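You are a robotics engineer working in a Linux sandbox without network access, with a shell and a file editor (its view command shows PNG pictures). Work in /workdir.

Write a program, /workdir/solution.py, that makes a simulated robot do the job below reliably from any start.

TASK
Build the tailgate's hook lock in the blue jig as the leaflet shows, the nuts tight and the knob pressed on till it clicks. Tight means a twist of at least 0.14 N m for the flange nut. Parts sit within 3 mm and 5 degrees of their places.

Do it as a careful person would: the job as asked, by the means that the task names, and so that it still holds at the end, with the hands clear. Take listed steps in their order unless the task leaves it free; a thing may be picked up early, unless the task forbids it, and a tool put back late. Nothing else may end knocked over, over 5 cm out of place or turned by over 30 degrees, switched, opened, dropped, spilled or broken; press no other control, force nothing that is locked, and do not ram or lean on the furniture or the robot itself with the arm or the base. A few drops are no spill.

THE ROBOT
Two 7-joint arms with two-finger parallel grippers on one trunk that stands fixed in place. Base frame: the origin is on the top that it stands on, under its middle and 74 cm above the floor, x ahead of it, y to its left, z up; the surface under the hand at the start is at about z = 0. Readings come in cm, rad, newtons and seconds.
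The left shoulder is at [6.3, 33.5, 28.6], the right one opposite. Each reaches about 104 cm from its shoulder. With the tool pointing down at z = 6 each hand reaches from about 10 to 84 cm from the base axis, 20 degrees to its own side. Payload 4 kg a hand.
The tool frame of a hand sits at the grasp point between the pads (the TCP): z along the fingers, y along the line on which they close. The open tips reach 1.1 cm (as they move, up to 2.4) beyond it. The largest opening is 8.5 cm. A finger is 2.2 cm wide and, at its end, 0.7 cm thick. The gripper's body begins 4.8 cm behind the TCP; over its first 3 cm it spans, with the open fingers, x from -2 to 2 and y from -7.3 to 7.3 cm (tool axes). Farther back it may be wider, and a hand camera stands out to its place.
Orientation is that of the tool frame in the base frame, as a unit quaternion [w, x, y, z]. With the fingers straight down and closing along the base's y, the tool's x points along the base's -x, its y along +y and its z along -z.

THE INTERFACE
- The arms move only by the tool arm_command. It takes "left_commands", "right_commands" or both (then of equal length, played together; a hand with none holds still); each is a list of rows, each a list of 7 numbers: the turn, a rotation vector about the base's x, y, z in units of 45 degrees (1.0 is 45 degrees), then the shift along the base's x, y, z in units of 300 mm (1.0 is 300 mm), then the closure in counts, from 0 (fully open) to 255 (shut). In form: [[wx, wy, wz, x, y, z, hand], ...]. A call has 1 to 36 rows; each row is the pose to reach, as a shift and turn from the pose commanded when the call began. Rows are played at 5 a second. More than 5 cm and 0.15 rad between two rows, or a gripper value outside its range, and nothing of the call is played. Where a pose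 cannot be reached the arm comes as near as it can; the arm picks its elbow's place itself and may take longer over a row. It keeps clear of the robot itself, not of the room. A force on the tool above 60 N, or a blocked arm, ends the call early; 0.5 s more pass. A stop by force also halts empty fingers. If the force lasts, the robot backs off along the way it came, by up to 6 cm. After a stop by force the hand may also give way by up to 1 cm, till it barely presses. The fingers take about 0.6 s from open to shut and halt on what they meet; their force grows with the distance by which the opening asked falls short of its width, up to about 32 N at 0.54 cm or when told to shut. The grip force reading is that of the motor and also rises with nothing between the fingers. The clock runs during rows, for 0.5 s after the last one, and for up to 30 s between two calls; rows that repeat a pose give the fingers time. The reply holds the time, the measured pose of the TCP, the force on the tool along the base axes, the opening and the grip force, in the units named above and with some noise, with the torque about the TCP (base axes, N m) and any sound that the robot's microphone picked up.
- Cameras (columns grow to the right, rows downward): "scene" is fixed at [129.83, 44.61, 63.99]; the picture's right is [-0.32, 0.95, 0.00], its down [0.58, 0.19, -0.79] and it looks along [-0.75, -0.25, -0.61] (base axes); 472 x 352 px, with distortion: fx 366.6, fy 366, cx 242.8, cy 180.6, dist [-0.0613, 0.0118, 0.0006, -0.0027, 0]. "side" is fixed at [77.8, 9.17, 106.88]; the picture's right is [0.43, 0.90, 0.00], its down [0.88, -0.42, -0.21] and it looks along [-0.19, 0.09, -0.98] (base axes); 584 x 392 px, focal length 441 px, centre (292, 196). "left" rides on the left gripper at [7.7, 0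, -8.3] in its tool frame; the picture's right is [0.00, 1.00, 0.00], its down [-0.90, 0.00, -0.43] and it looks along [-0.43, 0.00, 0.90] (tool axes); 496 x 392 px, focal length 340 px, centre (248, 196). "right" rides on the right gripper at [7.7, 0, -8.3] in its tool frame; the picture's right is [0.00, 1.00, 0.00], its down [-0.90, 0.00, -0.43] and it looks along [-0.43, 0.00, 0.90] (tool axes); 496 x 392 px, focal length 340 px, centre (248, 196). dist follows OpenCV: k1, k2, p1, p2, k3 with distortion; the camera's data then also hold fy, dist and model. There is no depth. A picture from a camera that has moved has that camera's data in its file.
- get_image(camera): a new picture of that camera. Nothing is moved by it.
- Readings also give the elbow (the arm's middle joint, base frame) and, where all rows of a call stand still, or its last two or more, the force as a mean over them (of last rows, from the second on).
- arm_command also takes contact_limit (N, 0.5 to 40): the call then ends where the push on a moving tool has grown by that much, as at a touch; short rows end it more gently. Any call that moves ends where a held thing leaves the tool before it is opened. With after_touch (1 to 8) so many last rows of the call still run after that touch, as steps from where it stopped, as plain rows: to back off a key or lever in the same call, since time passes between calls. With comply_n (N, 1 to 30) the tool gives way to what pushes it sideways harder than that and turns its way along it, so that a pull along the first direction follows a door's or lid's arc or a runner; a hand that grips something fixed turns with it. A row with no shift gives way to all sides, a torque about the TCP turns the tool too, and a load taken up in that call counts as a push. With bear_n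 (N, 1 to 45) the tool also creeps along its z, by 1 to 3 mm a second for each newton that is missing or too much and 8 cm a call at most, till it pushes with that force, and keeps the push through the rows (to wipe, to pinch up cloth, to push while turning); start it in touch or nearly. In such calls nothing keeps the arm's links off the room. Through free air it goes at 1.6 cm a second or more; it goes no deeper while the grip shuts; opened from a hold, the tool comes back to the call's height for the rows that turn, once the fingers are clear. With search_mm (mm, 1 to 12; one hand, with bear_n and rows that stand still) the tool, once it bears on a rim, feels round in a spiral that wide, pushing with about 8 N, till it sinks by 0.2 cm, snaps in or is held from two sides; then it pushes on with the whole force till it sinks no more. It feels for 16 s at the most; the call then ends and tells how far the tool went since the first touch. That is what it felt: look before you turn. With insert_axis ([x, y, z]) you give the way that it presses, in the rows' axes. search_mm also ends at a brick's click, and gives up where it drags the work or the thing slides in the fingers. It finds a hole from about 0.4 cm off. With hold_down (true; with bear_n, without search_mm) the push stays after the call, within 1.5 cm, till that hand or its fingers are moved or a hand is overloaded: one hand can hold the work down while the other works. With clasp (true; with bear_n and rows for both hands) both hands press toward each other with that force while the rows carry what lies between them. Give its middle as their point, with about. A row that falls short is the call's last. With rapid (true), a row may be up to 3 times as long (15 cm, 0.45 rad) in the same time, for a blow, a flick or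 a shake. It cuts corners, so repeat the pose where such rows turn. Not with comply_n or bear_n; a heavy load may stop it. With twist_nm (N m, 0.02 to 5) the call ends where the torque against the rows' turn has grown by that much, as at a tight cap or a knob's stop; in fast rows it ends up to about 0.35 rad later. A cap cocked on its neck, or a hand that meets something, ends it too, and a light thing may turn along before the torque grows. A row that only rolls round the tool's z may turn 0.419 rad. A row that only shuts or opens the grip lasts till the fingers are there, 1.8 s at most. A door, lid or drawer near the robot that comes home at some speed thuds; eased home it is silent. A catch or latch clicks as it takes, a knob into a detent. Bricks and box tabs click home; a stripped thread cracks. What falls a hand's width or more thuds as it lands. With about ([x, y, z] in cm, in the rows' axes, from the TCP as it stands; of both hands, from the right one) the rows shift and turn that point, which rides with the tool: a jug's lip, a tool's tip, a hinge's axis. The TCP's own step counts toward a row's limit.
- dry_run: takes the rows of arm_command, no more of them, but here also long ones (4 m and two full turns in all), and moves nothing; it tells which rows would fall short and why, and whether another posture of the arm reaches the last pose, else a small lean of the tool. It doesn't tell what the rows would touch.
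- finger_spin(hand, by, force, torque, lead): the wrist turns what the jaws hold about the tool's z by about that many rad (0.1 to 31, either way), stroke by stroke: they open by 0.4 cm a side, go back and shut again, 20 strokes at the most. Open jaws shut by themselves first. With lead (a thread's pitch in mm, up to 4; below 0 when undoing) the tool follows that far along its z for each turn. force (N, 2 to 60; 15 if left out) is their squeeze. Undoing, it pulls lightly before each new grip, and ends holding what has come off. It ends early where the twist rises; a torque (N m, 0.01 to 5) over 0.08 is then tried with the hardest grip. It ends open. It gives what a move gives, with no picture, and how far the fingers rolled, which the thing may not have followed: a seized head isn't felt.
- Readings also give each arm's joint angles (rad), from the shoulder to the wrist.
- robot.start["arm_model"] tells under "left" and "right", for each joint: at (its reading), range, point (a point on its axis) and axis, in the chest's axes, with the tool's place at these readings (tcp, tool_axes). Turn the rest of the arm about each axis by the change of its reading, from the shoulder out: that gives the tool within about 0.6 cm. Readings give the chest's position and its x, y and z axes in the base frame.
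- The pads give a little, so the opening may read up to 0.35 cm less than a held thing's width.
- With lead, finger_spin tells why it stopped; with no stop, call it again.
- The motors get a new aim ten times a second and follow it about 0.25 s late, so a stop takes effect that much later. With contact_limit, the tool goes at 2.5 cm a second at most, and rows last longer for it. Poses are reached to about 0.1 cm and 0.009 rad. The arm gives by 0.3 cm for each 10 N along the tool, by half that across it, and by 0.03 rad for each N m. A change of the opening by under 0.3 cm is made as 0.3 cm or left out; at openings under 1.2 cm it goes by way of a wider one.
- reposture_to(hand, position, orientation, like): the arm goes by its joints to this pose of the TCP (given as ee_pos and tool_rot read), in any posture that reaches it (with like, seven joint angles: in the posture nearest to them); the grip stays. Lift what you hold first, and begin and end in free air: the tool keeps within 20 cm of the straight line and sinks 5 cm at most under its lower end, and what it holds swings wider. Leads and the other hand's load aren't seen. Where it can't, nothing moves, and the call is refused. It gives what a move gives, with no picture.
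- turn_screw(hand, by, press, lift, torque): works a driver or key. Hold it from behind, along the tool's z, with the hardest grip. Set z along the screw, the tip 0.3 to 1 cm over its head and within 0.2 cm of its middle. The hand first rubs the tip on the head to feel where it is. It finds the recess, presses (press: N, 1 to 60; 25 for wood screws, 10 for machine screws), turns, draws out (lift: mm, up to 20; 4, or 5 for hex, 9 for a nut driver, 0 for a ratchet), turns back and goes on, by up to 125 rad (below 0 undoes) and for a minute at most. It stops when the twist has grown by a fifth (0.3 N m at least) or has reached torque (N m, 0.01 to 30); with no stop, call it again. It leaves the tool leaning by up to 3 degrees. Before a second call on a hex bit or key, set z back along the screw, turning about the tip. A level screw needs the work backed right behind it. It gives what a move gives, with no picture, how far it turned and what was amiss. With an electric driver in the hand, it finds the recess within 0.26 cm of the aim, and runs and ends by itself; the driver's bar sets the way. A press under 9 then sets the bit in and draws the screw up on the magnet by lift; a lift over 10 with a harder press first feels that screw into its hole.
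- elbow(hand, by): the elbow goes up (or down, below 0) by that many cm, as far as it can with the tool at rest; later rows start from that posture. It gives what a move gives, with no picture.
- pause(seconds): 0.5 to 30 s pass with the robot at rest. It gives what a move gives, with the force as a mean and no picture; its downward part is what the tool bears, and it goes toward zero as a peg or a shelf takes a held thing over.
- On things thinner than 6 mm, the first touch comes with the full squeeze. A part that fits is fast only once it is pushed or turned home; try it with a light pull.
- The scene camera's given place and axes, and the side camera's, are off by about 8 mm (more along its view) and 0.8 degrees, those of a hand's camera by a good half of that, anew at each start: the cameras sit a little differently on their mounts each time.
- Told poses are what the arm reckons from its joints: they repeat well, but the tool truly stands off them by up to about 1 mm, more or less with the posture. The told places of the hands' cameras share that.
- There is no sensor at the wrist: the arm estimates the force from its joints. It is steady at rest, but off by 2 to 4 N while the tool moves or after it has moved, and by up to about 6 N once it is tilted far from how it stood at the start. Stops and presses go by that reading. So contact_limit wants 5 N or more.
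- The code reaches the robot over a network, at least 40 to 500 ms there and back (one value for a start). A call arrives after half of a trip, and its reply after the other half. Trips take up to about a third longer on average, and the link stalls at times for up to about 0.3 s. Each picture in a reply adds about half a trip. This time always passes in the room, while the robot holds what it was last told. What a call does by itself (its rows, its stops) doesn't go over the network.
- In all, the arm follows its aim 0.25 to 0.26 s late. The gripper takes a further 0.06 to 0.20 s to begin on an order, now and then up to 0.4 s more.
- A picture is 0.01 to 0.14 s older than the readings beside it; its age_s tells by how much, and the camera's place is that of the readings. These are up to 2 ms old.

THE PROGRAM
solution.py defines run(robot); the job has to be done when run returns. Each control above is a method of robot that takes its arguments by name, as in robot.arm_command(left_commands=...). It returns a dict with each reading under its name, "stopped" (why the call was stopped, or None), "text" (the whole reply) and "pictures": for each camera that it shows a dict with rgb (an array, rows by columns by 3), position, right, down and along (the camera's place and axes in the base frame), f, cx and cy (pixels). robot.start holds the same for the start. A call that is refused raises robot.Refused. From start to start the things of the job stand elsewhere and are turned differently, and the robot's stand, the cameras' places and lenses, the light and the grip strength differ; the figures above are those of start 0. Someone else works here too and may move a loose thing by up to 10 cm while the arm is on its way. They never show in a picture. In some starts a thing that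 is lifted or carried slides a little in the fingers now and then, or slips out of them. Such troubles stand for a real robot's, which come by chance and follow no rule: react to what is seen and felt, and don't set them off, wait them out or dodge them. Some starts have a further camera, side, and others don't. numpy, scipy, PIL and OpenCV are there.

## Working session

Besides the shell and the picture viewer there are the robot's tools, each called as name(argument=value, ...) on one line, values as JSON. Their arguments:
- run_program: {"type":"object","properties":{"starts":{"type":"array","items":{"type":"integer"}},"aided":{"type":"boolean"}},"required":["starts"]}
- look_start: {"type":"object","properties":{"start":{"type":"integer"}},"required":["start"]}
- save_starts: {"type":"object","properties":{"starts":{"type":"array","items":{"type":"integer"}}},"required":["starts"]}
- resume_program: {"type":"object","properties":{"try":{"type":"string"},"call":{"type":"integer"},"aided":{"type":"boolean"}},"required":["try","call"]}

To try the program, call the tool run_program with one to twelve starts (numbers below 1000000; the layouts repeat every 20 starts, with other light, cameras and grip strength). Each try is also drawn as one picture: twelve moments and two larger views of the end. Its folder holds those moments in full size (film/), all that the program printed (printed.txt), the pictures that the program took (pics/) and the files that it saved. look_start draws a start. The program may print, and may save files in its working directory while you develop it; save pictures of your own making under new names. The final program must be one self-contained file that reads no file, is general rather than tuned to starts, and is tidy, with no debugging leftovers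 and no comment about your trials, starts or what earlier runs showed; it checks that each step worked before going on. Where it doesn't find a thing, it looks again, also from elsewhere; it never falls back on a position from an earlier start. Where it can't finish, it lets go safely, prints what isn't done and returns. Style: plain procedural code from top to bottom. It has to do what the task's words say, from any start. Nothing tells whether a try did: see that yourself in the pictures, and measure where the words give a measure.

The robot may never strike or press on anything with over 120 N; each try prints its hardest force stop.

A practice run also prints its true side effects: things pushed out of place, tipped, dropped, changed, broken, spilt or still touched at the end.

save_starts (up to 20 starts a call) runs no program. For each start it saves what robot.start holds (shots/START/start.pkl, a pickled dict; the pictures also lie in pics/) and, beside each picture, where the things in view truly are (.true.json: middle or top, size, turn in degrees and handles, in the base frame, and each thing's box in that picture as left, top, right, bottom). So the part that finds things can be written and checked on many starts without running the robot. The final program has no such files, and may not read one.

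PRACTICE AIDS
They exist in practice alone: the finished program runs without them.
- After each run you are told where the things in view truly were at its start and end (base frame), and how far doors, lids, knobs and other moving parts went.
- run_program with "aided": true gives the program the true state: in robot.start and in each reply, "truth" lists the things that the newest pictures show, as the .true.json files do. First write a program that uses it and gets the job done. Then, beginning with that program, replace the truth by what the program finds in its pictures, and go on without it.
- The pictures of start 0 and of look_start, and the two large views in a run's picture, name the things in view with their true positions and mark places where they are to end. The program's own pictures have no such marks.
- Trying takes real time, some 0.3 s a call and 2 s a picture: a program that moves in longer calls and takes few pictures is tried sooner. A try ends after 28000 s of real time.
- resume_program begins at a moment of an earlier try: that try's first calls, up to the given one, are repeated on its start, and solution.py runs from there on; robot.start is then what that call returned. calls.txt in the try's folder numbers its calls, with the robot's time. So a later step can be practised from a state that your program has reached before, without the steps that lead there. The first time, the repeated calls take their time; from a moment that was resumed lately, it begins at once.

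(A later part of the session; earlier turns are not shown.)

```bash
cd /workdir && cat src/e_look.py src/f_find.py
```

```text
# ---------------------------------------------------------------- Colours

# Bounds on log(red / green), log(blue / green) and log(green), each less that of the table's wood.
COLOURS = {
    "steel": ((-0.32, 0.1, -1.1), (-0.04, 0.47, 9)),
    "grey": ((-0.32, 0.1, -9), (0.06, 0.5, 0.05)),
    "black": ((-0.38, 0.0, -9), (0.1, 0.55, -0.3)),
    "white": ((-0.38, 0.1, 0.1), (-0.04, 0.52, 9)),
    "gold": ((-0.2, -9, -1.6), (0.45, -0.26, 9)),
    "brown": ((0.08, -0.5, -2), (0.45, -0.06, 9)),
    "blue": ((-1.2, 0.46, -1.2), (-0.28, 1.2, 9)),
    "red": ((0.5, -0.5, -9), (9, 0.6, 9)),
    "green": ((-9, -0.6, -9), (-0.45, 0.42, 9)),
}


def tints(image):
    red, green, blue = np.moveaxis(np.log(np.maximum(image, 0) + 4), -1, 0)
    return np.stack([red - green, blue - green, green], -1)


def table_grid(step):
    return np.stack(np.meshgrid(np.arange(15, 95, step), np.arange(-38, 38, step), 0.0), -1).reshape(-1, 3)


def wood_tint(views):
    found = []
    for view in views:
        pixels = project(view, table_grid(1.0))
        column, row = pixels[in_picture(view, pixels)].T.astype(int)
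        found.append(tints(view.image[row, column]))
    found = np.vstack(found)
    return np.median(found[(found[:, 1] < -0.15) & (found[:, 2] > 3.3)], 0)


def coloured(view, colour):
    low, high = COLOURS[colour]
    tint = tints(view.image) - view.wood
    return ((tint > low) & (tint < high)).all(-1)


def find_by_colour(colour, corners, views, poses):
    """The pose at which a four-cornered face has the colour along its border and nothing beside it has."""
    middle = corners.mean(0)
    border = np.linspace(corners, np.roll(corners, 1, 0), 13)[1:-1].reshape(-1, 3)
    inward = unit(middle - (corners + np.roll(corners, 1, 0)) / 2)
    step = np.tile(inward, (11, 1)) * 0.6
    points, sign = apply(poses, np.vstack([border + step, border - step])), np.repeat([1, -1], len(border))
    score = np.zeros(len(poses))
    for view in views:
        mask = cv2.GaussianBlur(coloured(view, colour).astype(np.float32), (0, 0), 1)
        pixels = project(view, points)
        seen = in_picture(view, pixels)
        pixels = np.where(seen[..., None], pixels + 0.5, 0).astype(int)
        score += (seen * (mask[pixels[..., 1], pixels[..., 0]] - 0.5)) @ sign
    return poses[np.argmax(score)], score.max() / len(border)


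def pose_grid(xs, ys, yaws):
    x, y, yaw = (values.ravel() for values in np.meshgrid(xs, ys, yaws))
    return frame(np.c_[x, y, np.full(len(x), S.table)], about(2, yaw))


def poses_round(pose, reach, turn, count=9):
    span = np.linspace(-1, 1, count)
    return pose_grid(pose[0, 3] + reach * span, pose[1, 3] + reach * span, yaw_of(pose) + turn * span)


# ---------------------------------------------------------------- Taking pictures

def make_view(picture):
    """A picture without its lens's distortion, with the camera's pose as told."""
    centre, focal = np.array([picture["cx"], picture["cy"]]) - 0.5, picture["f"]
    rgb = picture["rgb"]
    if "dist" in picture:
        lens, ideal = (np.array([[focal, 0, centre[0]], [0, fy, centre[1]], [0, 0, 1]]) for fy in (picture.get("fy", focal), focal))
        rgb = cv2.undistort(rgb, lens, np.array(picture["dist"], float), None, ideal)
    axes = Rotation.from_matrix(np.c_[picture["right"], picture["down"], picture["along"]]).as_matrix()
    return SimpleNamespace(image=cv2.GaussianBlur(rgb.astype(np.float32), (0, 0), 0.6), focal=focal, centre=centre,
                           camera=frame(picture["position"], axes), blockers=[])


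def snap():
    """A picture from the hand camera."""
    view = make_view(S.robot.get_image(camera=S.hand)["pictures"][S.hand])
    S.slips.append(change(view.camera, tool() @ MOUNT))  # the camera's told pose is off by a steady amount
    view.told, view.opening, view.wood = view.camera, opening(), S.wood
    return placed(view)


def placed(view):
    view.tool = nudged(view.told, np.median(S.slips, 0)) @ inv(MOUNT)
    view.camera = view.tool @ S.mount
    view.blockers = solids(finger_solids(view.opening), view.tool)
    return view


def cheapest(costs, extra_cost, batch=60):
    """The index with the least cost, and that cost; extra_cost is dear and is asked for as few as can be."""
    order, best, least = np.argsort(costs), None, np.inf
    for first in range(0, len(order), batch):
        group = order[first:first + batch]
        group = group[costs[group] < least]
        if not len(group):
            break
        total = costs[group] + extra_cost(group)
        if total.min() < least:
            best, least = group[np.argmin(total)], total.min()
    return best, least


def strain(margin):
    """The cost of a posture near the joints' limits."""
    return np.where(margin > 0.06, 8 * np.maximum(0, 0.4 - margin) ** 2, np.inf)


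def joint_distance(joints, others):
    return norm((joints - others) * (1.5, 1.5, 1, 1.5, 1, 1, 0.7), axis=-1)


def look_at(point, distance, like=None, unlike=(), subject=None, slant=0.25):
    """Takes a picture of a point, from a posture near the pose like and from other sides than the views unlike."""
    yaw, lean, aside, stretch = (values.ravel() for values in np.meshgrid(
        np.arange(24) * np.pi / 12, np.radians([-40, -27, -14, 0, 13, 26, 40, 55]), (-0.2, 0, 0.2), (1, 1.3, 1.7)))
    turn = attitude(yaw, lean)
    if like is not None:
        turn[lean == 0] = about(2, wrap(yaw[lean == 0]) / 3) @ like[:3, :3]
    ray = np.einsum("nij,nj->ni", turn @ S.mount[:3, :3], unit(np.c_[aside, 0 * aside - 0.08, 0 * aside + 1]))
    eyes = point - ray * distance * stretch[:, None]
    poses = frame(eyes - turn @ S.mount[:3, 3], turn)
    joints, margin = joints_for(poses)
    wanted = reading("joint angles") if like is None else joints_for(like)[0]
    steep = np.arccos(-ray[:, 2])
    costs = (strain(margin) + joint_distance(joints, wanted) * (0.4 if like is None else 1) + 0.15 * joint_distance(joints, reading("joint angles"))
             + 2 * np.maximum(0, steep - slant) ** 2 + 1.5 * (stretch - 1) + abs(aside))
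    for view in unlike:
        costs += 12 * np.maximum(0, 0.36 - norm(ray - unit(point - view.camera[:3, 3]), axis=1))
    blockers = obstacles(subject)

    def in_the_way(group):
        covered = [hidden(point[None] + 0.3 * UP, eye, blockers)[0] for eye in eyes[group]]
        return np.where(free_room(poses[group]) > 1.2, 3.0 * np.array(covered), np.inf)

    best, _ = cheapest(costs, in_the_way, 20)
    return [snap()] if best is not None and travel(poses[best]) else []


# ---------------------------------------------------------------- Setting up

def new_thing(kind, pose, match=1.0):
    thing = SimpleNamespace(kind=kind, pose=pose, match=match, built=False, misses=0)
    S.things.append(thing)
    return thing


def find_roughly(thing, colour, corners, views, poses=None):
    """Places a thing by the colour of a four-cornered face, at or near its known pose; tells whether it was seen."""
    if poses is not None:
        thing.pose = find_by_colour(colour, corners, views, poses)[0]
    for reach, turn in ((5, 0.15), (1.2, 0.04), (0.3, 0.01)):
        thing.pose, score = find_by_colour(colour, corners, views, poses_round(thing.pose, reach, turn, 13))
    return score > 0.25


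def find_jig(views, poses=None):
    return find_roughly(S.jig, "blue", box(-15, 15, -6.8, 6.8, 0, 1)[[1, 5, 7, 3]], views, poses)


def find_leaflet(views, poses=None):
    return find_roughly(S.leaflet, "white", S.shapes["leaflet"].corners[[0, 4, 6, 2]], views, poses)


def fixed_views(pictures):
    views = [make_view(picture) for name, picture in pictures.items() if name in ("scene", "side")]
    for view in views:
        view.wood = wood_tint([view])
    return views


def rest_other_arm():
    """Lifts the idle arm over the leaflet and draws it back to its own side; then takes up the working arm."""
    S.hand = "right" if S.side > 0 else "left"
    S.aim = start = tool()
    rested = all(glide(frame((x, y, 43), start[:3, :3])) for x, y in (start[:2, 3], (46, -27 * S.side)))
    S.hand = "left" if S.side > 0 else "right"
    S.aim = tool()
    return rested


def pad_shape(width):
    tip, y = tip_at(width) + 0.02, width / 2 + 0.04
    pad = slab([(x, z, 0.5) for x in (-0.6, 0.6) for z in (tip - 0.5, tip - 3.25)], y, y + 0.67)[:, [0, 2, 1]]
    pads = shape([pad, pad * (1, -1, 1)], spacing=0.15)
    pads.edges = pads.edges[pads.edges[:, 0, 2] > tip - 2.6]
    return pads


def calibrate(views):
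    """Finds how the hand camera sits on its mount, from the jig's edges and the finger pads."""
    pads, plate = pad_shape(views[0].opening), shape([box(-15, 15, -6.8, 6.8, 0.98, 1)], spacing=0.5)
    slack = (5, 5, 0.1, 1e-5, 1e-5, 0.1, 0.3, 0.3, 0.3, 0.01, 0.01, 0.01)
    masks = [[cv2.GaussianBlur(np.repeat(200 * mask[..., None], 3, 2).astype(np.float32), (0, 0), 1)
              for mask in (coloured(view, "blue"), coloured(view, "black"))] for view in views]
    for reach in (20, 12, 7, 4, 3, 2, 1.5, 1.5):
        found = []
        for view, (blue, black) in zip(views, masks):
            placed(view)
            rough = reach > 3
            outer = SimpleNamespace(**{**vars(view), "image": blue if rough else view.image})
            points, directions = outline(plate if rough else S.shapes["jig"], S.jig.pose, outer)
            offset, slope, weight = seek_edges(outer, points, directions, reach)
            lever = np.cross(points - view.camera[:3, 3], slope)
            found.append(np.c_[slope, np.cross(points - S.jig.pose[:3, 3], slope), -slope @ view.tool[:3, :3], -lever @ view.tool[:3, :3], offset, weight])
            inner = SimpleNamespace(**{**vars(view), "image": black if rough else view.image, "camera": S.mount, "blockers": []})
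            rows = contour(pads, S.mount[:3, 3])
            rows = rows[np.einsum("nd,nkd->nk", S.mount[:3, 3] - rows[:, 0], rows[:, 2:]).min(1) < 0]
            points, directions = visible(pads, np.eye(4), inner, rows, ())
            offset, slope, weight = seek_edges(inner, points, directions, reach)
            found.append(np.c_[0 * slope, 0 * slope, -slope, -np.cross(points - S.mount[:3, 3], slope), offset, 0.3 * weight])
        found = np.vstack(found)
        drift = np.r_[0, 0, S.jig.pose[2, 3], 0, 0, 0, change(MOUNT, S.mount)]
        step = solve(found[:, :12], found[:, 12], found[:, 13], reach, slack, drift)
        S.jig.pose, S.mount = nudged(S.jig.pose, step[:6]), nudged(S.mount, step[6:])
        if reach == 4:
            turned = [S.jig.pose, S.jig.pose @ flat(0, 0, 0, np.pi)]
            S.jig.pose = max(turned, key=lambda pose: support(S.shapes["jig"], pose, views))
    S.table = S.jig.pose[2, 3]
    return support(S.shapes["jig"], S.jig.pose, [placed(view) for view in views]) > 0.5


def view_jig():
    """Pictures of the jig from all round, near and far."""
    views, middle = [], S.jig.pose[:3, 3]
    outward = np.arctan2(*(middle - shoulder())[1::-1])
    for along, yaw, lean, distance in ((-9, -135, 5, 21), (9, -90, 0, 28), (9, -45, 25, 19), (0, 0, 25, 36),
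                                       (-8, 0, -10, 24), (-9, 45, 20, 19), (0, 90, 30, 30), (9, 135, 5, 21)):
        turn = attitude(outward + np.radians(yaw), np.radians(lean))
        eye = middle + (along, 0, 1) - turn @ MOUNT[:3, 2] * distance
        pose = frame(eye - turn @ MOUNT[:3, 3], turn)
        if joints_for(pose)[1] > 0.06 and free_room(pose[None])[0] > 1.5 and travel(pose):
            views.append(snap())
    return views


def view_table(shift=0.0):
    """Pictures that cover the table on the jig's side."""
    spots = [(96, 30), (88, 18), (96, 6), (82, -2), (70, 10), (76, 30), (54, 30), (48, 6), (30, 28), (26, 4), (14, -4), (4, 14),
             (10, 22), (16, 34)]
    return [view for x, y in spots for view in look_at(np.array([x + shift, (y - shift) * S.side, S.table]), 33)]


# ---------------------------------------------------------------- Finding the loose parts

CELL = 0.15  # of the maps in which outlines are sought

# For each kind: its colour, how many there are, its turns of symmetry (0 if round), and how it may rest,
# as (height of its origin, tilt); the usual way comes first.
KINDS = {
    "back plate": ("steel", 1, 1, [(0, 0)]),
    "cover plate": ("steel", 1, 1, [(0, 0)]),
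    "hook": ("gold", 1, 1, [(0, 0)]),
    "lever": ("grey", 1, 1, [(0, 0)]),
    "link bar": ("steel", 1, 2, [(0, 0)]),
    "pin block": ("brown", 1, 2, [(0, 0)]),
    "washer stand": ("brown", 1, 2, [(0, 0)]),
    "knob": ("red", 1, 0, [(0, 0), (0.8, 1.2)]),
    "safety pin": ("green", 1, 0, [(0.3, 1.41)]),
    "washer": ("gold", 2, 0, [(1.2, 0), (0, 0)]),
    "buffer": ("grey", 1, 0, [(0, 0), (1.09, np.pi / 2)]),
    "bush": ("gold", 2, 0, [(0, 0), (0.79, np.pi / 2)]),
    "collar": ("steel", 2, 0, [(0, 0), (1.25, np.pi / 2)]),
    "nut": ("steel", 3, 6, [(0, 0), (1.08, np.pi / 2)]),
    "link pin": ("steel", 2, 0, [(2.5, 0), (0.6, 1.45)]),
}
HOLDERS = {"link pin": "pin block", "washer": "washer stand"}


def middle_of(thing):
    corners = S.shapes[thing.kind].corners
    return apply(thing.pose, (corners.min(0) + corners.max(0)) / 2)


def clear_part(view):
    """A mask of the picture's part in which the table shows from near enough."""
    rows, columns = view.image.shape[:2]
    pixels = np.stack(np.meshgrid(np.arange(4, columns, 8), np.arange(4, rows, 8)), -1)
    rays = unit(np.dstack([(pixels - view.centre) / view.focal, np.ones(pixels.shape[:2])])) @ view.camera[:3, :3].T
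    eye = view.camera[:3, 3]
    points = eye + rays * ((eye[2] - S.table - 1) / np.maximum(-rays[..., 2:], 0.01))
    blockers = view.blockers + S.own[:-1] + solids(S.shapes["leaflet"], S.leaflet.pose)
    clear = ~hidden(points.reshape(-1, 3), eye, blockers).reshape(rays.shape[:2]) & (rays[..., 2] < -0.5)
    return cv2.resize(cv2.erode(np.float32(clear), np.ones((3, 3)), borderValue=0), (columns, rows))


def edge_map(views, height, corner, size):
    """The edges on a level plane as the views agree on them, each a complex number with its angle doubled."""
    total, weight = np.zeros(size[::-1], np.complex64), 0.7
    cells = np.array([[CELL, 0, corner[0]], [0, CELL, corner[1]], [0, 0, height], [0, 0, 1]])
    for view in views:
        if not hasattr(view, "layers"):
            logs = np.log(view.image + 20)
            shade = logs.mean(-1, keepdims=True)
            view.layers = np.dstack([1.15 * (logs - shade) + 0.58 * shade, clear_part(view)])
        lens = np.array([[view.focal, 0, view.centre[0]], [0, view.focal, view.centre[1]], [0, 0, 1]])
        plane = cv2.warpPerspective(view.layers, lens @ inv(view.camera)[:3] @ cells, size,
                                    flags=cv2.INTER_LINEAR | cv2.WARP_INVERSE_MAP)
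        x, y, wide, high = cv2.boundingRect(np.uint8(plane[..., 3] > 0))
        if wide:
            part = plane[y:y + high, x:x + wide, :3]
            slope = cv2.Sobel(part, -1, 1, 0, scale=1 / 8) + 1j * cv2.Sobel(part, -1, 0, 1, scale=1 / 8)
            tensor = (slope * slope).sum(-1)
            total[y:y + high, x:x + wide] += plane[y:y + high, x:x + wide, 3] * tensor / (abs(tensor) + 0.003)
            weight = weight + plane[..., 3]
    return total / weight


def resting(kind, rest):
    """A part's pose at rest over the base's origin, and the points and directions of its main edges from above."""
    body, eye = S.shapes[kind], np.array([0.2, 0.1, 300.0])
    pose = frame((0, 0, S.table + rest[0]), about(1, rest[1]))
    rows = contour(body, apply(inv(pose), eye))
    points, directions = apply(pose, rows[:, 0]), rows[:, 1] @ pose[:3, :3].T
    level = (abs(directions[:, 2]) < 0.4) & ~hidden(points, eye, solids(body, pose))
    heights = points[level, 2]
    height = max(heights, key=lambda z: (abs(heights - z) < 0.3).sum() + 0.01 * z)
    level &= abs(points[:, 2] - height) < 0.3 + rest[1]
    return pose, points[level], directions[level]


def best_matches(kind, rest, views, corner, size, count):
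    """The poses at which a resting part's outline from above best matches the edges."""
    pose, points, directions = resting(kind, rest)
    edges, cell = edge_map(views, np.median(points[:, 2]), corner, size), CELL
    spots, across, turns = points[:, :2] @ (1, 1j), -(directions[:, :2] @ (1, 1j)) ** 2, KINDS[kind][2]
    if abs(spots).max() > 4:
        edges, cell = 1.3 * (ndimage.uniform_filter(edges, 3)[::2, ::2]), 2 * CELL
    sweep = 2 * np.pi if rest[1] else 2 * np.pi / turns if turns else 0.01
    spectrum, best, best_yaw = fft.fft2(edges), np.zeros(edges.shape), np.zeros(edges.shape)
    for yaw in np.arange(0, sweep, 1.8 * cell / abs(spots).max()):
        stencil, turned = np.zeros(edges.shape, np.complex64), spots * np.exp(1j * yaw) / cell
        np.add.at(stencil, (np.rint(turned.imag).astype(int), np.rint(turned.real).astype(int)),
                  across * np.exp(2j * yaw) / len(spots))
        score = fft.ifft2(spectrum * fft.fft2(stencil).conj()).real
        best_yaw[score > best] = yaw
        best = np.maximum(best, score)
    row, column = np.nonzero((best == ndimage.maximum_filter(best, 9)) & (best > 0.25))
    order = np.argsort(-best[row, column])[:count]
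    return [flat(corner[0] + cell * x, corner[1] + cell * y, 0, best_yaw[y, x]) @ pose
            for y, x in zip(row[order], column[order])]


def colour_share(kind, pose, views, blockers):
    """The share of a part's skin that has its colour in the views."""
    body, hits = S.shapes[kind], [np.zeros(1)]
    rows = body.skin[::max(1, len(body.skin) // 300)]
    if kind == "safety pin":
        rows = rows[rows[:, 0, 2] > 3.9]
    low, high = COLOURS[KINDS[kind][0]]
    for view in views:
        eye = apply(inv(pose), view.camera[:3, 3])
        points, _ = visible(body, pose, view, rows[(unit(eye - rows[:, 0]) * rows[:, 1]).sum(1) > 0.25], blockers)
        column, row = np.rint(project(view, points)).astype(int).T
        tint = tints(view.image[row, column]) - view.wood
        hits.append(np.where(view.image[row, column].max(1) > 235, 0.5, ((tint > low) & (tint < high)).all(-1)))
    return np.concatenate(hits).mean()


def views_of(point, views, most=4):
    """The nearest few of the views that show a point."""
    showing = [view for view in views if in_picture(view, project(view, point), 10)
               and not hidden(point[None], view.camera[:3, 3], view.blockers + S.own[:-1])[0]]
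    return sorted(showing, key=lambda view: norm(view.camera[:3, 3] - point))[:most]


def likeness(kind, pose, views, blockers):
    """How well a part at a pose matches the views in outline and colour."""
    colour = colour_share(kind, pose, views, blockers)
    return support(S.shapes[kind], pose, views, blockers) * min(1, 0.3 + 1.5 * colour) + 0.1 * (kind == "safety pin")


def refit(thing, views, blockers, sink=0.02):
    """Fits a loose thing to the views, and tells how well it then matches. One that lies may also lean."""
    body, middle = S.shapes[thing.kind], frame(middle_of(thing))
    starts, slack = [thing.pose], (0.5, 0.5, sink, 1e-4, 1e-4, 0.2)
    if thing.pose[2, 2] < 0.9:
        slack, axis = (0.5, 0.5, 0.3, 0.1, 0.1, 0.2), thing.pose[:3, 2]
        starts += [middle @ frame(along * axis + 0.5 * UP, rot(tilt * np.cross(UP, axis))) @ inv(middle) @ thing.pose
                   for tilt in (-0.2, 0.2) for along in (-0.5, 0, 0.5)]
    fits = [fit([(body, start)], views, middle, slack, blockers) @ start for start in starts]
    matches = [likeness(thing.kind, pose, views, blockers) for pose in fits]
    thing.pose, thing.match = fits[np.argmax(matches)], max(matches)
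    return thing.match


def overlap(thing, other):
    """The share of a thing that lies over or under another."""
    skin = S.shapes[thing.kind].skin[:, 0]
    points = apply(thing.pose, skin[::max(1, len(skin) // 100)]) * (1, 1, 0) - UP
    return hidden(points, points.mean(0) + 300 * UP, solids(S.shapes[other.kind], other.pose)).mean()


def loose(kind=None):
    return [thing for thing in S.things if thing.kind in KINDS and kind in (None, thing.kind)
            and not thing.built and thing is not S.held]


def missing():
    return [kind for kind in SITES if sum(thing.kind == kind for thing in S.things) < KINDS[kind][1]]


def stands_free(thing, most):
    """Whether a thing's place is not another's, and it has a holder under it if it stands raised."""
    others = [other for other in S.things if other is not S.held]
    shares = [(other.kind == HOLDERS.get(thing.kind), overlap(thing, other)) for other in others]
    needs_holder = thing.kind in HOLDERS and thing.pose[2, 3] > S.table + 1
    return (all(holder or share < most for holder, share in shares)
            and all(norm((middle_of(other) - middle_of(thing))[:2]) > 1.2 for other in others if other.kind in SITES)
            and (not needs_holder or any(holder and share > 0.3 for holder, share in shares))
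            and all(overlap(other, thing) < most or HOLDERS.get(other.kind) == thing.kind for other in others))


def take_stock(views, middle, reach, ways=1):
    """Adds to the known things what the views show within reach (in x and y) of a point, the large ones first."""
    corner, size = np.subtract(middle[:2], reach), tuple(2 * fft.next_fast_len(int(r / CELL)) for r in reach)
    for kinds in (list(KINDS)[:7], list(KINDS)[7:]):
        blockers, found = obstacles(), []
        for kind in kinds:
            _, count, _, rests = KINDS[kind]
            if sum(thing.kind == kind and thing.built for thing in S.things) == count:
                continue
            for pose in [pose for rest in rests[:ways] for pose in best_matches(kind, rest, views, corner, size, count + 5)]:
                thing = SimpleNamespace(kind=kind, pose=pose)
                showing = views_of(middle_of(thing), views)
                if showing and colour_share(kind, pose, showing, blockers) > 0.15 and stands_free(thing, 0.75):
                    found.append((refit(thing, showing, blockers), thing))
        for match, thing in sorted(found, key=lambda entry: -entry[0]):
            if match > 0.68 and stands_free(thing, 0.6):
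                new_thing(thing.kind, thing.pose, match)
```

```bash
cd /workdir && cat src/g_grasp.py src/h_handle.py
```

```text
# ---------------------------------------------------------------- Choosing a grasp

ROUND, FLATS = np.arange(24) * np.pi / 12, np.array([0, np.pi])

# Where a part can be gripped: x and y of the spot, the foot and the top of the wall there, the wall's half length,
# the width, and the ways in which the hand may face. Only the first serves to build the part in; the others serve
# to fetch it from an awkward place.
SITES = {
    "back plate": [(0, 2.6, 1.6, 5.1, 0, 0.98, ROUND)],
    "cover plate": [(1.1, -4.66, 0.3, 2.35, 1.3, 0.24, FLATS), (0, -4.66, 0.3, 2.35, 0, 5, FLATS + np.pi / 2)],
    "hook": [(-4.15, 1.46, 0, 1, 1.1, 1.96, FLATS - 0.16), (0.26, -1.02, 0, 1, 0, 6.12, FLATS + 0.245),
             (0.5, -2, 0, 1, 0.6, 2.75, FLATS + 1.816), (-8.42, 0.1, 0, 1, 0.4, 2.15, FLATS + np.pi / 2)],
    "lever": [(3.2, 0, 0, 1, 1.2, 2, FLATS), (8, 0, 1, 2.4, 0, 1, ROUND), (-0.26, -1.02, 0, 1, 0, 6.12, FLATS - 0.245),
              (-0.5, -2, 0, 1, 0.6, 2.75, FLATS + 1.326)],
    "link bar": [(0, 0, 0, 0.8, 1.2, 2.02, FLATS), (3.4, 0, 0, 0.8, 0, 2.02, FLATS), (-3.4, 0, 0, 0.8, 0, 2.02, FLATS)],
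    "buffer": [(0, 0, 0.6, 3.3, 0, 2.18, ROUND)],
    "bush": [(0, 0, 0.6, 3.3, 0, 1.58, ROUND)],
    "washer": [(0, 0, 0, 0.4, 0, 2.96, ROUND)],
    "collar": [(0, 0, 0, 1.8, 0, 2.5, ROUND)],
    "link pin": [(0, 0, 1.7, 2.6, 0, 1.58, ROUND)],
    "nut": [(0, 0, 0.25, 1.4, 0.4, 1.7, ROUND[::4]), (0, 0, 0.25, 1.4, 0, 1.95, ROUND)],
    "safety pin": [(0, 0, 4.8, 5.6, 0, 2.2, ROUND)],
    "knob": [(0, 0, 1.9, 2.8, 0, 3, ROUND)],
}


# The heavy parts: their weight in N and their centre of gravity.
HEAVY = {"back plate": (5.3, (0.6, 0.9, 0.6)), "cover plate": (2.6, (1.2, -0.6, 0.2)),
         "hook": (2.4, (-3, 0.1, 0.5)), "lever": (2.2, (2.2, -0.6, 0.5))}


def weight_of(thing):
    return HEAVY.get(thing.kind, (0.5,))[0]


def ajar(width):
    """The opening with which the fingers pass a part."""
    return max(width + 0.8, 1.3)


def grasps_at(site, most_lean):
    """Tool poses in the part's frame, by facing and by stance, and for each stance how poorly it holds."""
    x, y, low, high, half, width, facings = site
    lean, rise, aside = (values.ravel() for values in np.meshgrid(
        np.radians(np.arange(-most_lean, most_lean + 1, 8)), np.arange(max(low - 0.45, high - 3.2), high + 0.5, 0.15),
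        np.arange(-4, 5) * 0.2))
    turn, tip = attitude(0 * lean, lean), tip_at(width)
    stances = frame(np.c_[aside, 0 * aside, rise] - tip * turn[..., 2], turn)
    along, height = (values.ravel() for values in np.meshgrid(np.linspace(-half, half, 7), np.linspace(low, high, 25)))
    wall = apply(inv(stances), np.c_[along, 0 * along, height])
    touching = (abs(wall[..., 0]) < 0.95) & (wall[..., 2] < tip - 0.05) & (wall[..., 2] > tip - 3.4)
    count = np.maximum(touching.sum(1), 1)
    share = np.minimum(1, touching.mean(1) / 0.85 * max(1, half / 0.9))
    off_middle = (abs((touching * wall[..., 0]).sum(1)) + abs((touching * along).sum(1))) / count
    costs = 3 * (1 - share) + 0.8 * off_middle + 0.1 * abs(aside)
    good = (share > 0.3) & (costs <= np.repeat(costs.reshape(-1, 9).min(1), 9))
    return frame((x, y, 0), about(2, facings))[:, None] @ stances[good], costs[good]


def reach_cost(poses, width):
    """The cost of working at tool poses, from the joints' limits, the tool's slant and the table."""
    margin = np.minimum(joints_for(poses)[1], joints_for(raised(poses, 5))[1])
    tips = lowest(poses.reshape(-1, 4, 4), hand_balls(width)[:50]).reshape(margin.shape)
    slant, camera_low = abs(1 + poses[..., 2, 2]) ** 0.5, np.minimum(poses[..., 2, 0], 0)
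    return np.where(tips > S.table + 0.12, strain(margin) + 1.5 * slant + 2 * camera_low ** 2, np.inf)


def crowding(poses, width, around, itself=()):
    """The cost of bringing the fingers down to tool poses among the solids around, astride the part itself."""
    costs, balls = np.zeros(len(poses)), hand_balls(ajar(width))
    for lift, wanted in ((0, 0.25), (0.7, 0.7), (2, 1), (4.5, 1)):
        left = np.isfinite(costs)
        if left.any():
            lifted = raised(poses[left], lift)
            gap = np.minimum(clearance(lifted, balls, around, 1.0), lowest(lifted, balls) - S.table)
            clear = (gap > 0.1) & (clearance(lifted, balls, itself, 0.5) > 0.12)
            costs[left] += np.where(clear, 2.5 * np.maximum(0, wanted - gap), np.inf)
    return costs


def plan_grasp(thing, site, goal=None):
    """The best way to hold a thing at a site, where it lies and, if given, at its goal; None if there is none."""
    around, itself, width = obstacles(thing), solids(S.shapes[thing.kind], thing.pose), site[5]
    holds, poor = grasps_at(site, 64 if thing.pose[2, 2] > 0.9 else 144)
    picks, places = thing.pose @ holds, (thing.pose if goal is None else goal) @ holds
    later = 0 * places[..., 0, 0] if goal is None else reach_cost(places, width)
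    if goal is not None and thing.kind == "nut":
        later[places[..., 2, 2] > -0.999] = np.inf  # it is spun about the tool's axis
    any_way_round = KINDS[thing.kind][2] != 1
    hoped, known = np.broadcast_to(later.min(0), later.shape) if any_way_round else later, {}

    def placing(facing, stance):
        facings = tuple(range(len(holds))) if any_way_round else (facing,)
        if (facings, stance) not in known:
            total = later[facings, stance] + crowding(places[facings, stance], width, around)
            known[facings, stance] = total.min(), facings[np.argmin(total)]
        return known[facings, stance]

    def crowds(group):
        facing, stance = np.unravel_index(group, later.shape)
        costs = crowding(picks[facing, stance], width, around, itself)
        for k in np.flatnonzero(np.isfinite(costs) & (goal is not None)):
            costs[k] += placing(facing[k], stance[k])[0] - hoped[facing[k], stance[k]]
        return costs

    heavy = 1.5 * np.maximum(0, shoulder_load(picks, weight_of(thing)) - 32.3)
    if thing.kind in HEAVY:  # it pivots between the pads if its weight hangs to their side
        heavy += 0.2 * weight_of(thing) * abs(np.cross(np.subtract(HEAVY[thing.kind][1], (*site[:2], 0)), holds[..., :3, 1])[..., 2])
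    best, cost = cheapest((poor + reach_cost(picks, width) + heavy + hoped).ravel(), crowds, 80)
    if best is None:
        return None
    facing, stance = np.unravel_index(best, later.shape)
    plan = SimpleNamespace(hold=holds[facing, stance], width=width, cost=cost, spin=None)
    if goal is not None:
        plan.spin = inv(goal) @ places[placing(facing, stance)[1], stance] @ inv(plan.hold)
    return plan


def choose_grasp(thing, goal):
    """A grasp that builds the thing in; failing a fair one, one that only fetches it (its spin is None)."""
    sites = SITES[thing.kind]
    plans = [plan_grasp(thing, sites[0], goal)]
    if plans[0] is None or plans[0].cost > 6:
        for rank, site in enumerate(sites):
            plans.append(plan_grasp(thing, site))
            if plans[-1] is not None:
                plans[-1].cost += 5 + 2 * (rank > 0)
    return min((plan for plan in plans if plan is not None), key=lambda plan: plan.cost, default=None)


def spare_place(thing, rest, width, goal):
    """A free place on the table for the held thing, from which it can be built in; None if there is none."""
    spots = pose_grid(np.arange(20, 76, 3.0), np.arange(0, 36, 3.0) * S.side, np.arange(12) * np.pi / 6)
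    poses, around = spots @ rest, obstacles()
    tools, radius = poses @ inv(S.grip), norm((spots[:, :3, 3] - shoulder())[:, :2], axis=1)
    rim = S.shapes[thing.kind].edges[::5, 0]
    costs = (strain(joints_for(tools)[1]) + 0.01 * norm(tools[:, :3, 3] - tool()[:3, 3], axis=1)
             + 0.3 * joint_distance(joints_for(tools)[0], reading("joint angles"))
             + 0.1 * np.maximum(0, abs(radius - 48) - 8) + 0.3 * np.maximum(0, abs(apply(poses, rim)[..., 1]).max(1) - 33))

    def crowds(group):
        gap = clearance(poses[group], np.c_[rim, 0 * rim[:, 0]], around, 3.5)
        return np.where(gap > 1, 3.5 - gap, np.inf) + crowding(raised(tools[group], 0.15), width, around)

    options = []
    for _ in range(12):
        best, cost = cheapest(costs, crowds)
        if best is None or len(options) == 4:
            break
        costs[(norm(poses[:, :3, 3] - poses[best, :3, 3], axis=1) < 7) & (poses[:, :2, 0] @ poses[best, :2, 0] > 0)] += 0.5
        costs[best] = np.inf
        plan = plan_grasp(SimpleNamespace(kind=thing.kind, pose=poses[best]), SITES[thing.kind][0], goal)
        if plan is not None:
            options.append((cost + plan.cost, best))
    return poses[min(options)[1]] if options else None


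# ---------------------------------------------------------------- Picking up and putting down

def note(*words):
    pass


def part_of(thing):
    return S.shapes[thing.kind], thing.pose


def can_stand_at(poses, gap=1.0):
    return (joints_for(poses)[1] > 0.05) & (free_room(poses) > gap)


def close_views(thing, grasp):
    """Two pictures of a thing from either side, with the hand held as for the grasp."""
    middle, views = middle_of(thing), []
    back = 6 + 0.7 * max(0, norm(apply(inv(grasp) @ thing.pose, S.shapes[thing.kind].corners), axis=1).max() - 4)
    blockers = obstacles(thing)
    nearer = np.sign(apply(inv(grasp), tool()[:3, 3])[1]) or 1
    for side in (nearer, -nearer):
        poses = np.array([raised(grasp @ frame((x, side * y, -back - more)), up) for y in (3.5, 2, 0.5)
                          for more, up in ((0, 0), (0, 2), (3, 0), (-3, 3), (3, 3)) for x in (0, -2.5, 2.5)])
        poses = [pose for pose in poses[can_stand_at(poses)]
                 if not hidden(middle[None], (pose @ S.mount)[:3, 3], blockers)[0]]
        if poses and travel(poses[0]):
            views.append(snap())
        else:
            views += look_at(middle, back + 14, grasp, views, thing)
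    return views


def review(views, middle, target=None):
    """Brings the known things round a point up to date: some may have been moved."""
    gone = False
    for thing in loose():
        showing = views_of(middle_of(thing), views)
        if norm(middle_of(thing) - middle) < 14 and (len(showing) > 1 or (showing and thing is target)):
            match = refit(thing, showing, obstacles(thing), 0.1 if len(showing) > 1 else 0.01)
            note("review", thing.kind, match, thing.pose[:3, 3], thing is target)
            if match < 0.55:
                S.things, gone = [other for other in S.things if other is not thing], True
    take_stock(views, middle, (18, 18) if gone else (12, 12), 2 if gone else 1)


def is_known(thing):
    return any(thing is other for other in S.things)


def check_grip(view):
    """Measures how the held part sits in the fingers; tells whether it is still there."""
    body, pose, blockers = S.shapes[S.held.kind], view.tool @ S.grip, obstacles()
    pivot = view.tool @ frame((0, 0, tip_at(view.opening) - 0.7))
    long = np.ptp(body.corners, axis=0).max() > 5
    slack = (0.05, 0.05, 0.05, 0.02, 0.02, 0.02) if long else (0.05, 0.05, 0.006, 0.001, 0.003, 0.001)
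    fits = []
    for tilt, slide in [(0, 0), (0, 0.3), (0, 0.7)] + [(tilt, 0) for tilt in (-0.1, 0.1, -0.2, 0.2, -0.35, 0.35)]:
        start = raised(pivot @ frame(turn=about(1, tilt)) @ inv(pivot) @ pose, -slide)
        wide = np.maximum(slack, (0.1, 0, 0.1, 0, 0.05, 0)) if fits else slack
        start = fit([(body, start)], [view], pivot, wide, blockers, (8, 5, 3, 2, 1.5)) @ start
        fits.append((support(body, start, [view], blockers) - (0.05 if long else 0.15) * bool(fits), start))
        if fits[0][0] > 0.85:
            break
    match, pose = max(fits, key=lambda entry: entry[0])
    note("grip", S.held.kind, match, fits[0][0], change(S.grip, inv(view.tool) @ pose), view.opening)
    S.grip = inv(view.tool) @ pose
    return match > 0.4


def let_go(width):
    """Opens the fingers, and draws them up and off the part."""
    thing, S.held = S.held, None
    thing.pose = tool() @ S.grip
    set_fingers(ajar(width))
    top = apply(thing.pose, S.shapes[thing.kind].corners)[:, 2].max()
    glide(raised(tool(), max(1.5, top + 1.2 - lowest(tool()[None], hand_balls(width))[0])), 1.5)


def draw_in(distance):
    """Slides the held part over the table towards the shoulder, by the freest way."""
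    start, inward = tool(), unit((shoulder() - tool()[:3, 3]) * (1, 1, 0))
    ends = [frame(about(2, aside) @ inward * distance / np.cos(aside)) @ start for aside in (0, -0.3, 0.3, -0.6, 0.6, -0.9, 0.9)]
    gaps = [clearance(np.linspace(start, end, 6)[1:], moving_balls(), obstacles(), 0.7).min() for end in ends]
    return glide(ends[np.argmax(gaps)], 0.5, contact_limit=15)


def lift_off():
    """Lifts the held part off the table; a load too heavy for the stretched arm is drawn nearer first."""
    for _ in range(6):
        start = tool()
        if shoulder_load(start, weight_of(S.held)) < 33.1:
            if glide(raised(start, 4), 0.6) or "blocked" not in S.reply["stopped"]:
                return
            glide(start, 0.4, contact_limit=10)
        draw_in(2)


def pick(thing, goal):
    """Picks a thing up and gives the plan by which it is held; None where that fails."""
    plan = choose_grasp(thing, goal)
    if plan is None:
        return None
    set_fingers(ajar(plan.width))
    before = thing.pose
    review(close_views(thing, thing.pose @ plan.hold), middle_of(thing), thing)
    if not is_known(thing):
        return None
    itself = solids(*part_of(thing))
    if (norm(change(before, thing.pose)[:3]) > 0.5
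            or np.isinf(crowding((thing.pose @ plan.hold)[None], plan.width, obstacles(thing), itself)[0])):
        plan = choose_grasp(thing, goal)
        if plan is None:
            return None
        set_fingers(ajar(plan.width))
    grasp = thing.pose @ plan.hold
    note("plan", thing.kind, plan.cost, plan.spin is not None, grasp[:3, 3], np.degrees(np.arcsin(grasp[2, 0])))
    top = apply(thing.pose, S.shapes[thing.kind].corners)[:, 2].max()
    above = raised(grasp, min(4.5, top + 0.8 - lowest(grasp[None], hand_balls(plan.width))[0]))
    if not travel(above):
        return None
    if not glide(grasp, 0.4, contact_limit=9) or norm(change(tool(), grasp)[:3]) > 0.25:
        glide(above)
        return None
    S.grip = inv(tool()) @ thing.pose
    S.grip[1, 3] = inv(plan.hold)[1, 3]
    set_fingers(0)
    if not plan.width - 0.5 < opening() < plan.width + 0.3:
        set_fingers(ajar(plan.width))
        glide(above)
        return None
    S.held = thing
    snap()
    lift_off()
    return plan if check_grip(snap()) else None


def lower(goal, tight=()):
    """Lowers the held part to its goal, slowly where it threads on, and feels for the way where it sticks.

    Gives the height that is left.
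    """
    def left():
        return (tool() @ S.grip)[2, 3] - goal[2, 3]

    for _ in range(len(tight) + 2):
        heights, down = [], left()
        while down > -0.05:
            down = max(-0.05, down - (0.08 if any(-0.3 < down - level < 0.5 for level in (*tight, 0)) else 0.3))
            heights.append(down)
        for first in range(0, len(heights), 36):
            steps = [change(S.aim, raised(goal, down) @ inv(S.grip)) for down in heights[first:first + 36]]
            if not play(steps, contact_limit=6):
                break
        stuck = left()
        if stuck < 0.2 or not tight:
            break
        note("stuck", stuck)
        play(np.zeros((2, 6)), bear_n=9, search_mm=2, insert_axis=[0, 0, -1])
        if left() < 0.2 or left() > stuck - 0.25:
            break
        goal = frame((*(tool() @ S.grip)[:2, 3], goal[2, 3]), goal[:3, :3])
    return left()


def set_down(rest, plan, goal):
    """Puts the held part on a free spot of the table, at rest as given."""
    place = spare_place(S.held, rest, plan.width, goal)
    if place is None or not travel(raised(place, 2) @ inv(S.grip)) or not check_grip(snap()):
        return False
    lower(place)
    let_go(plan.width)
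    return True
```

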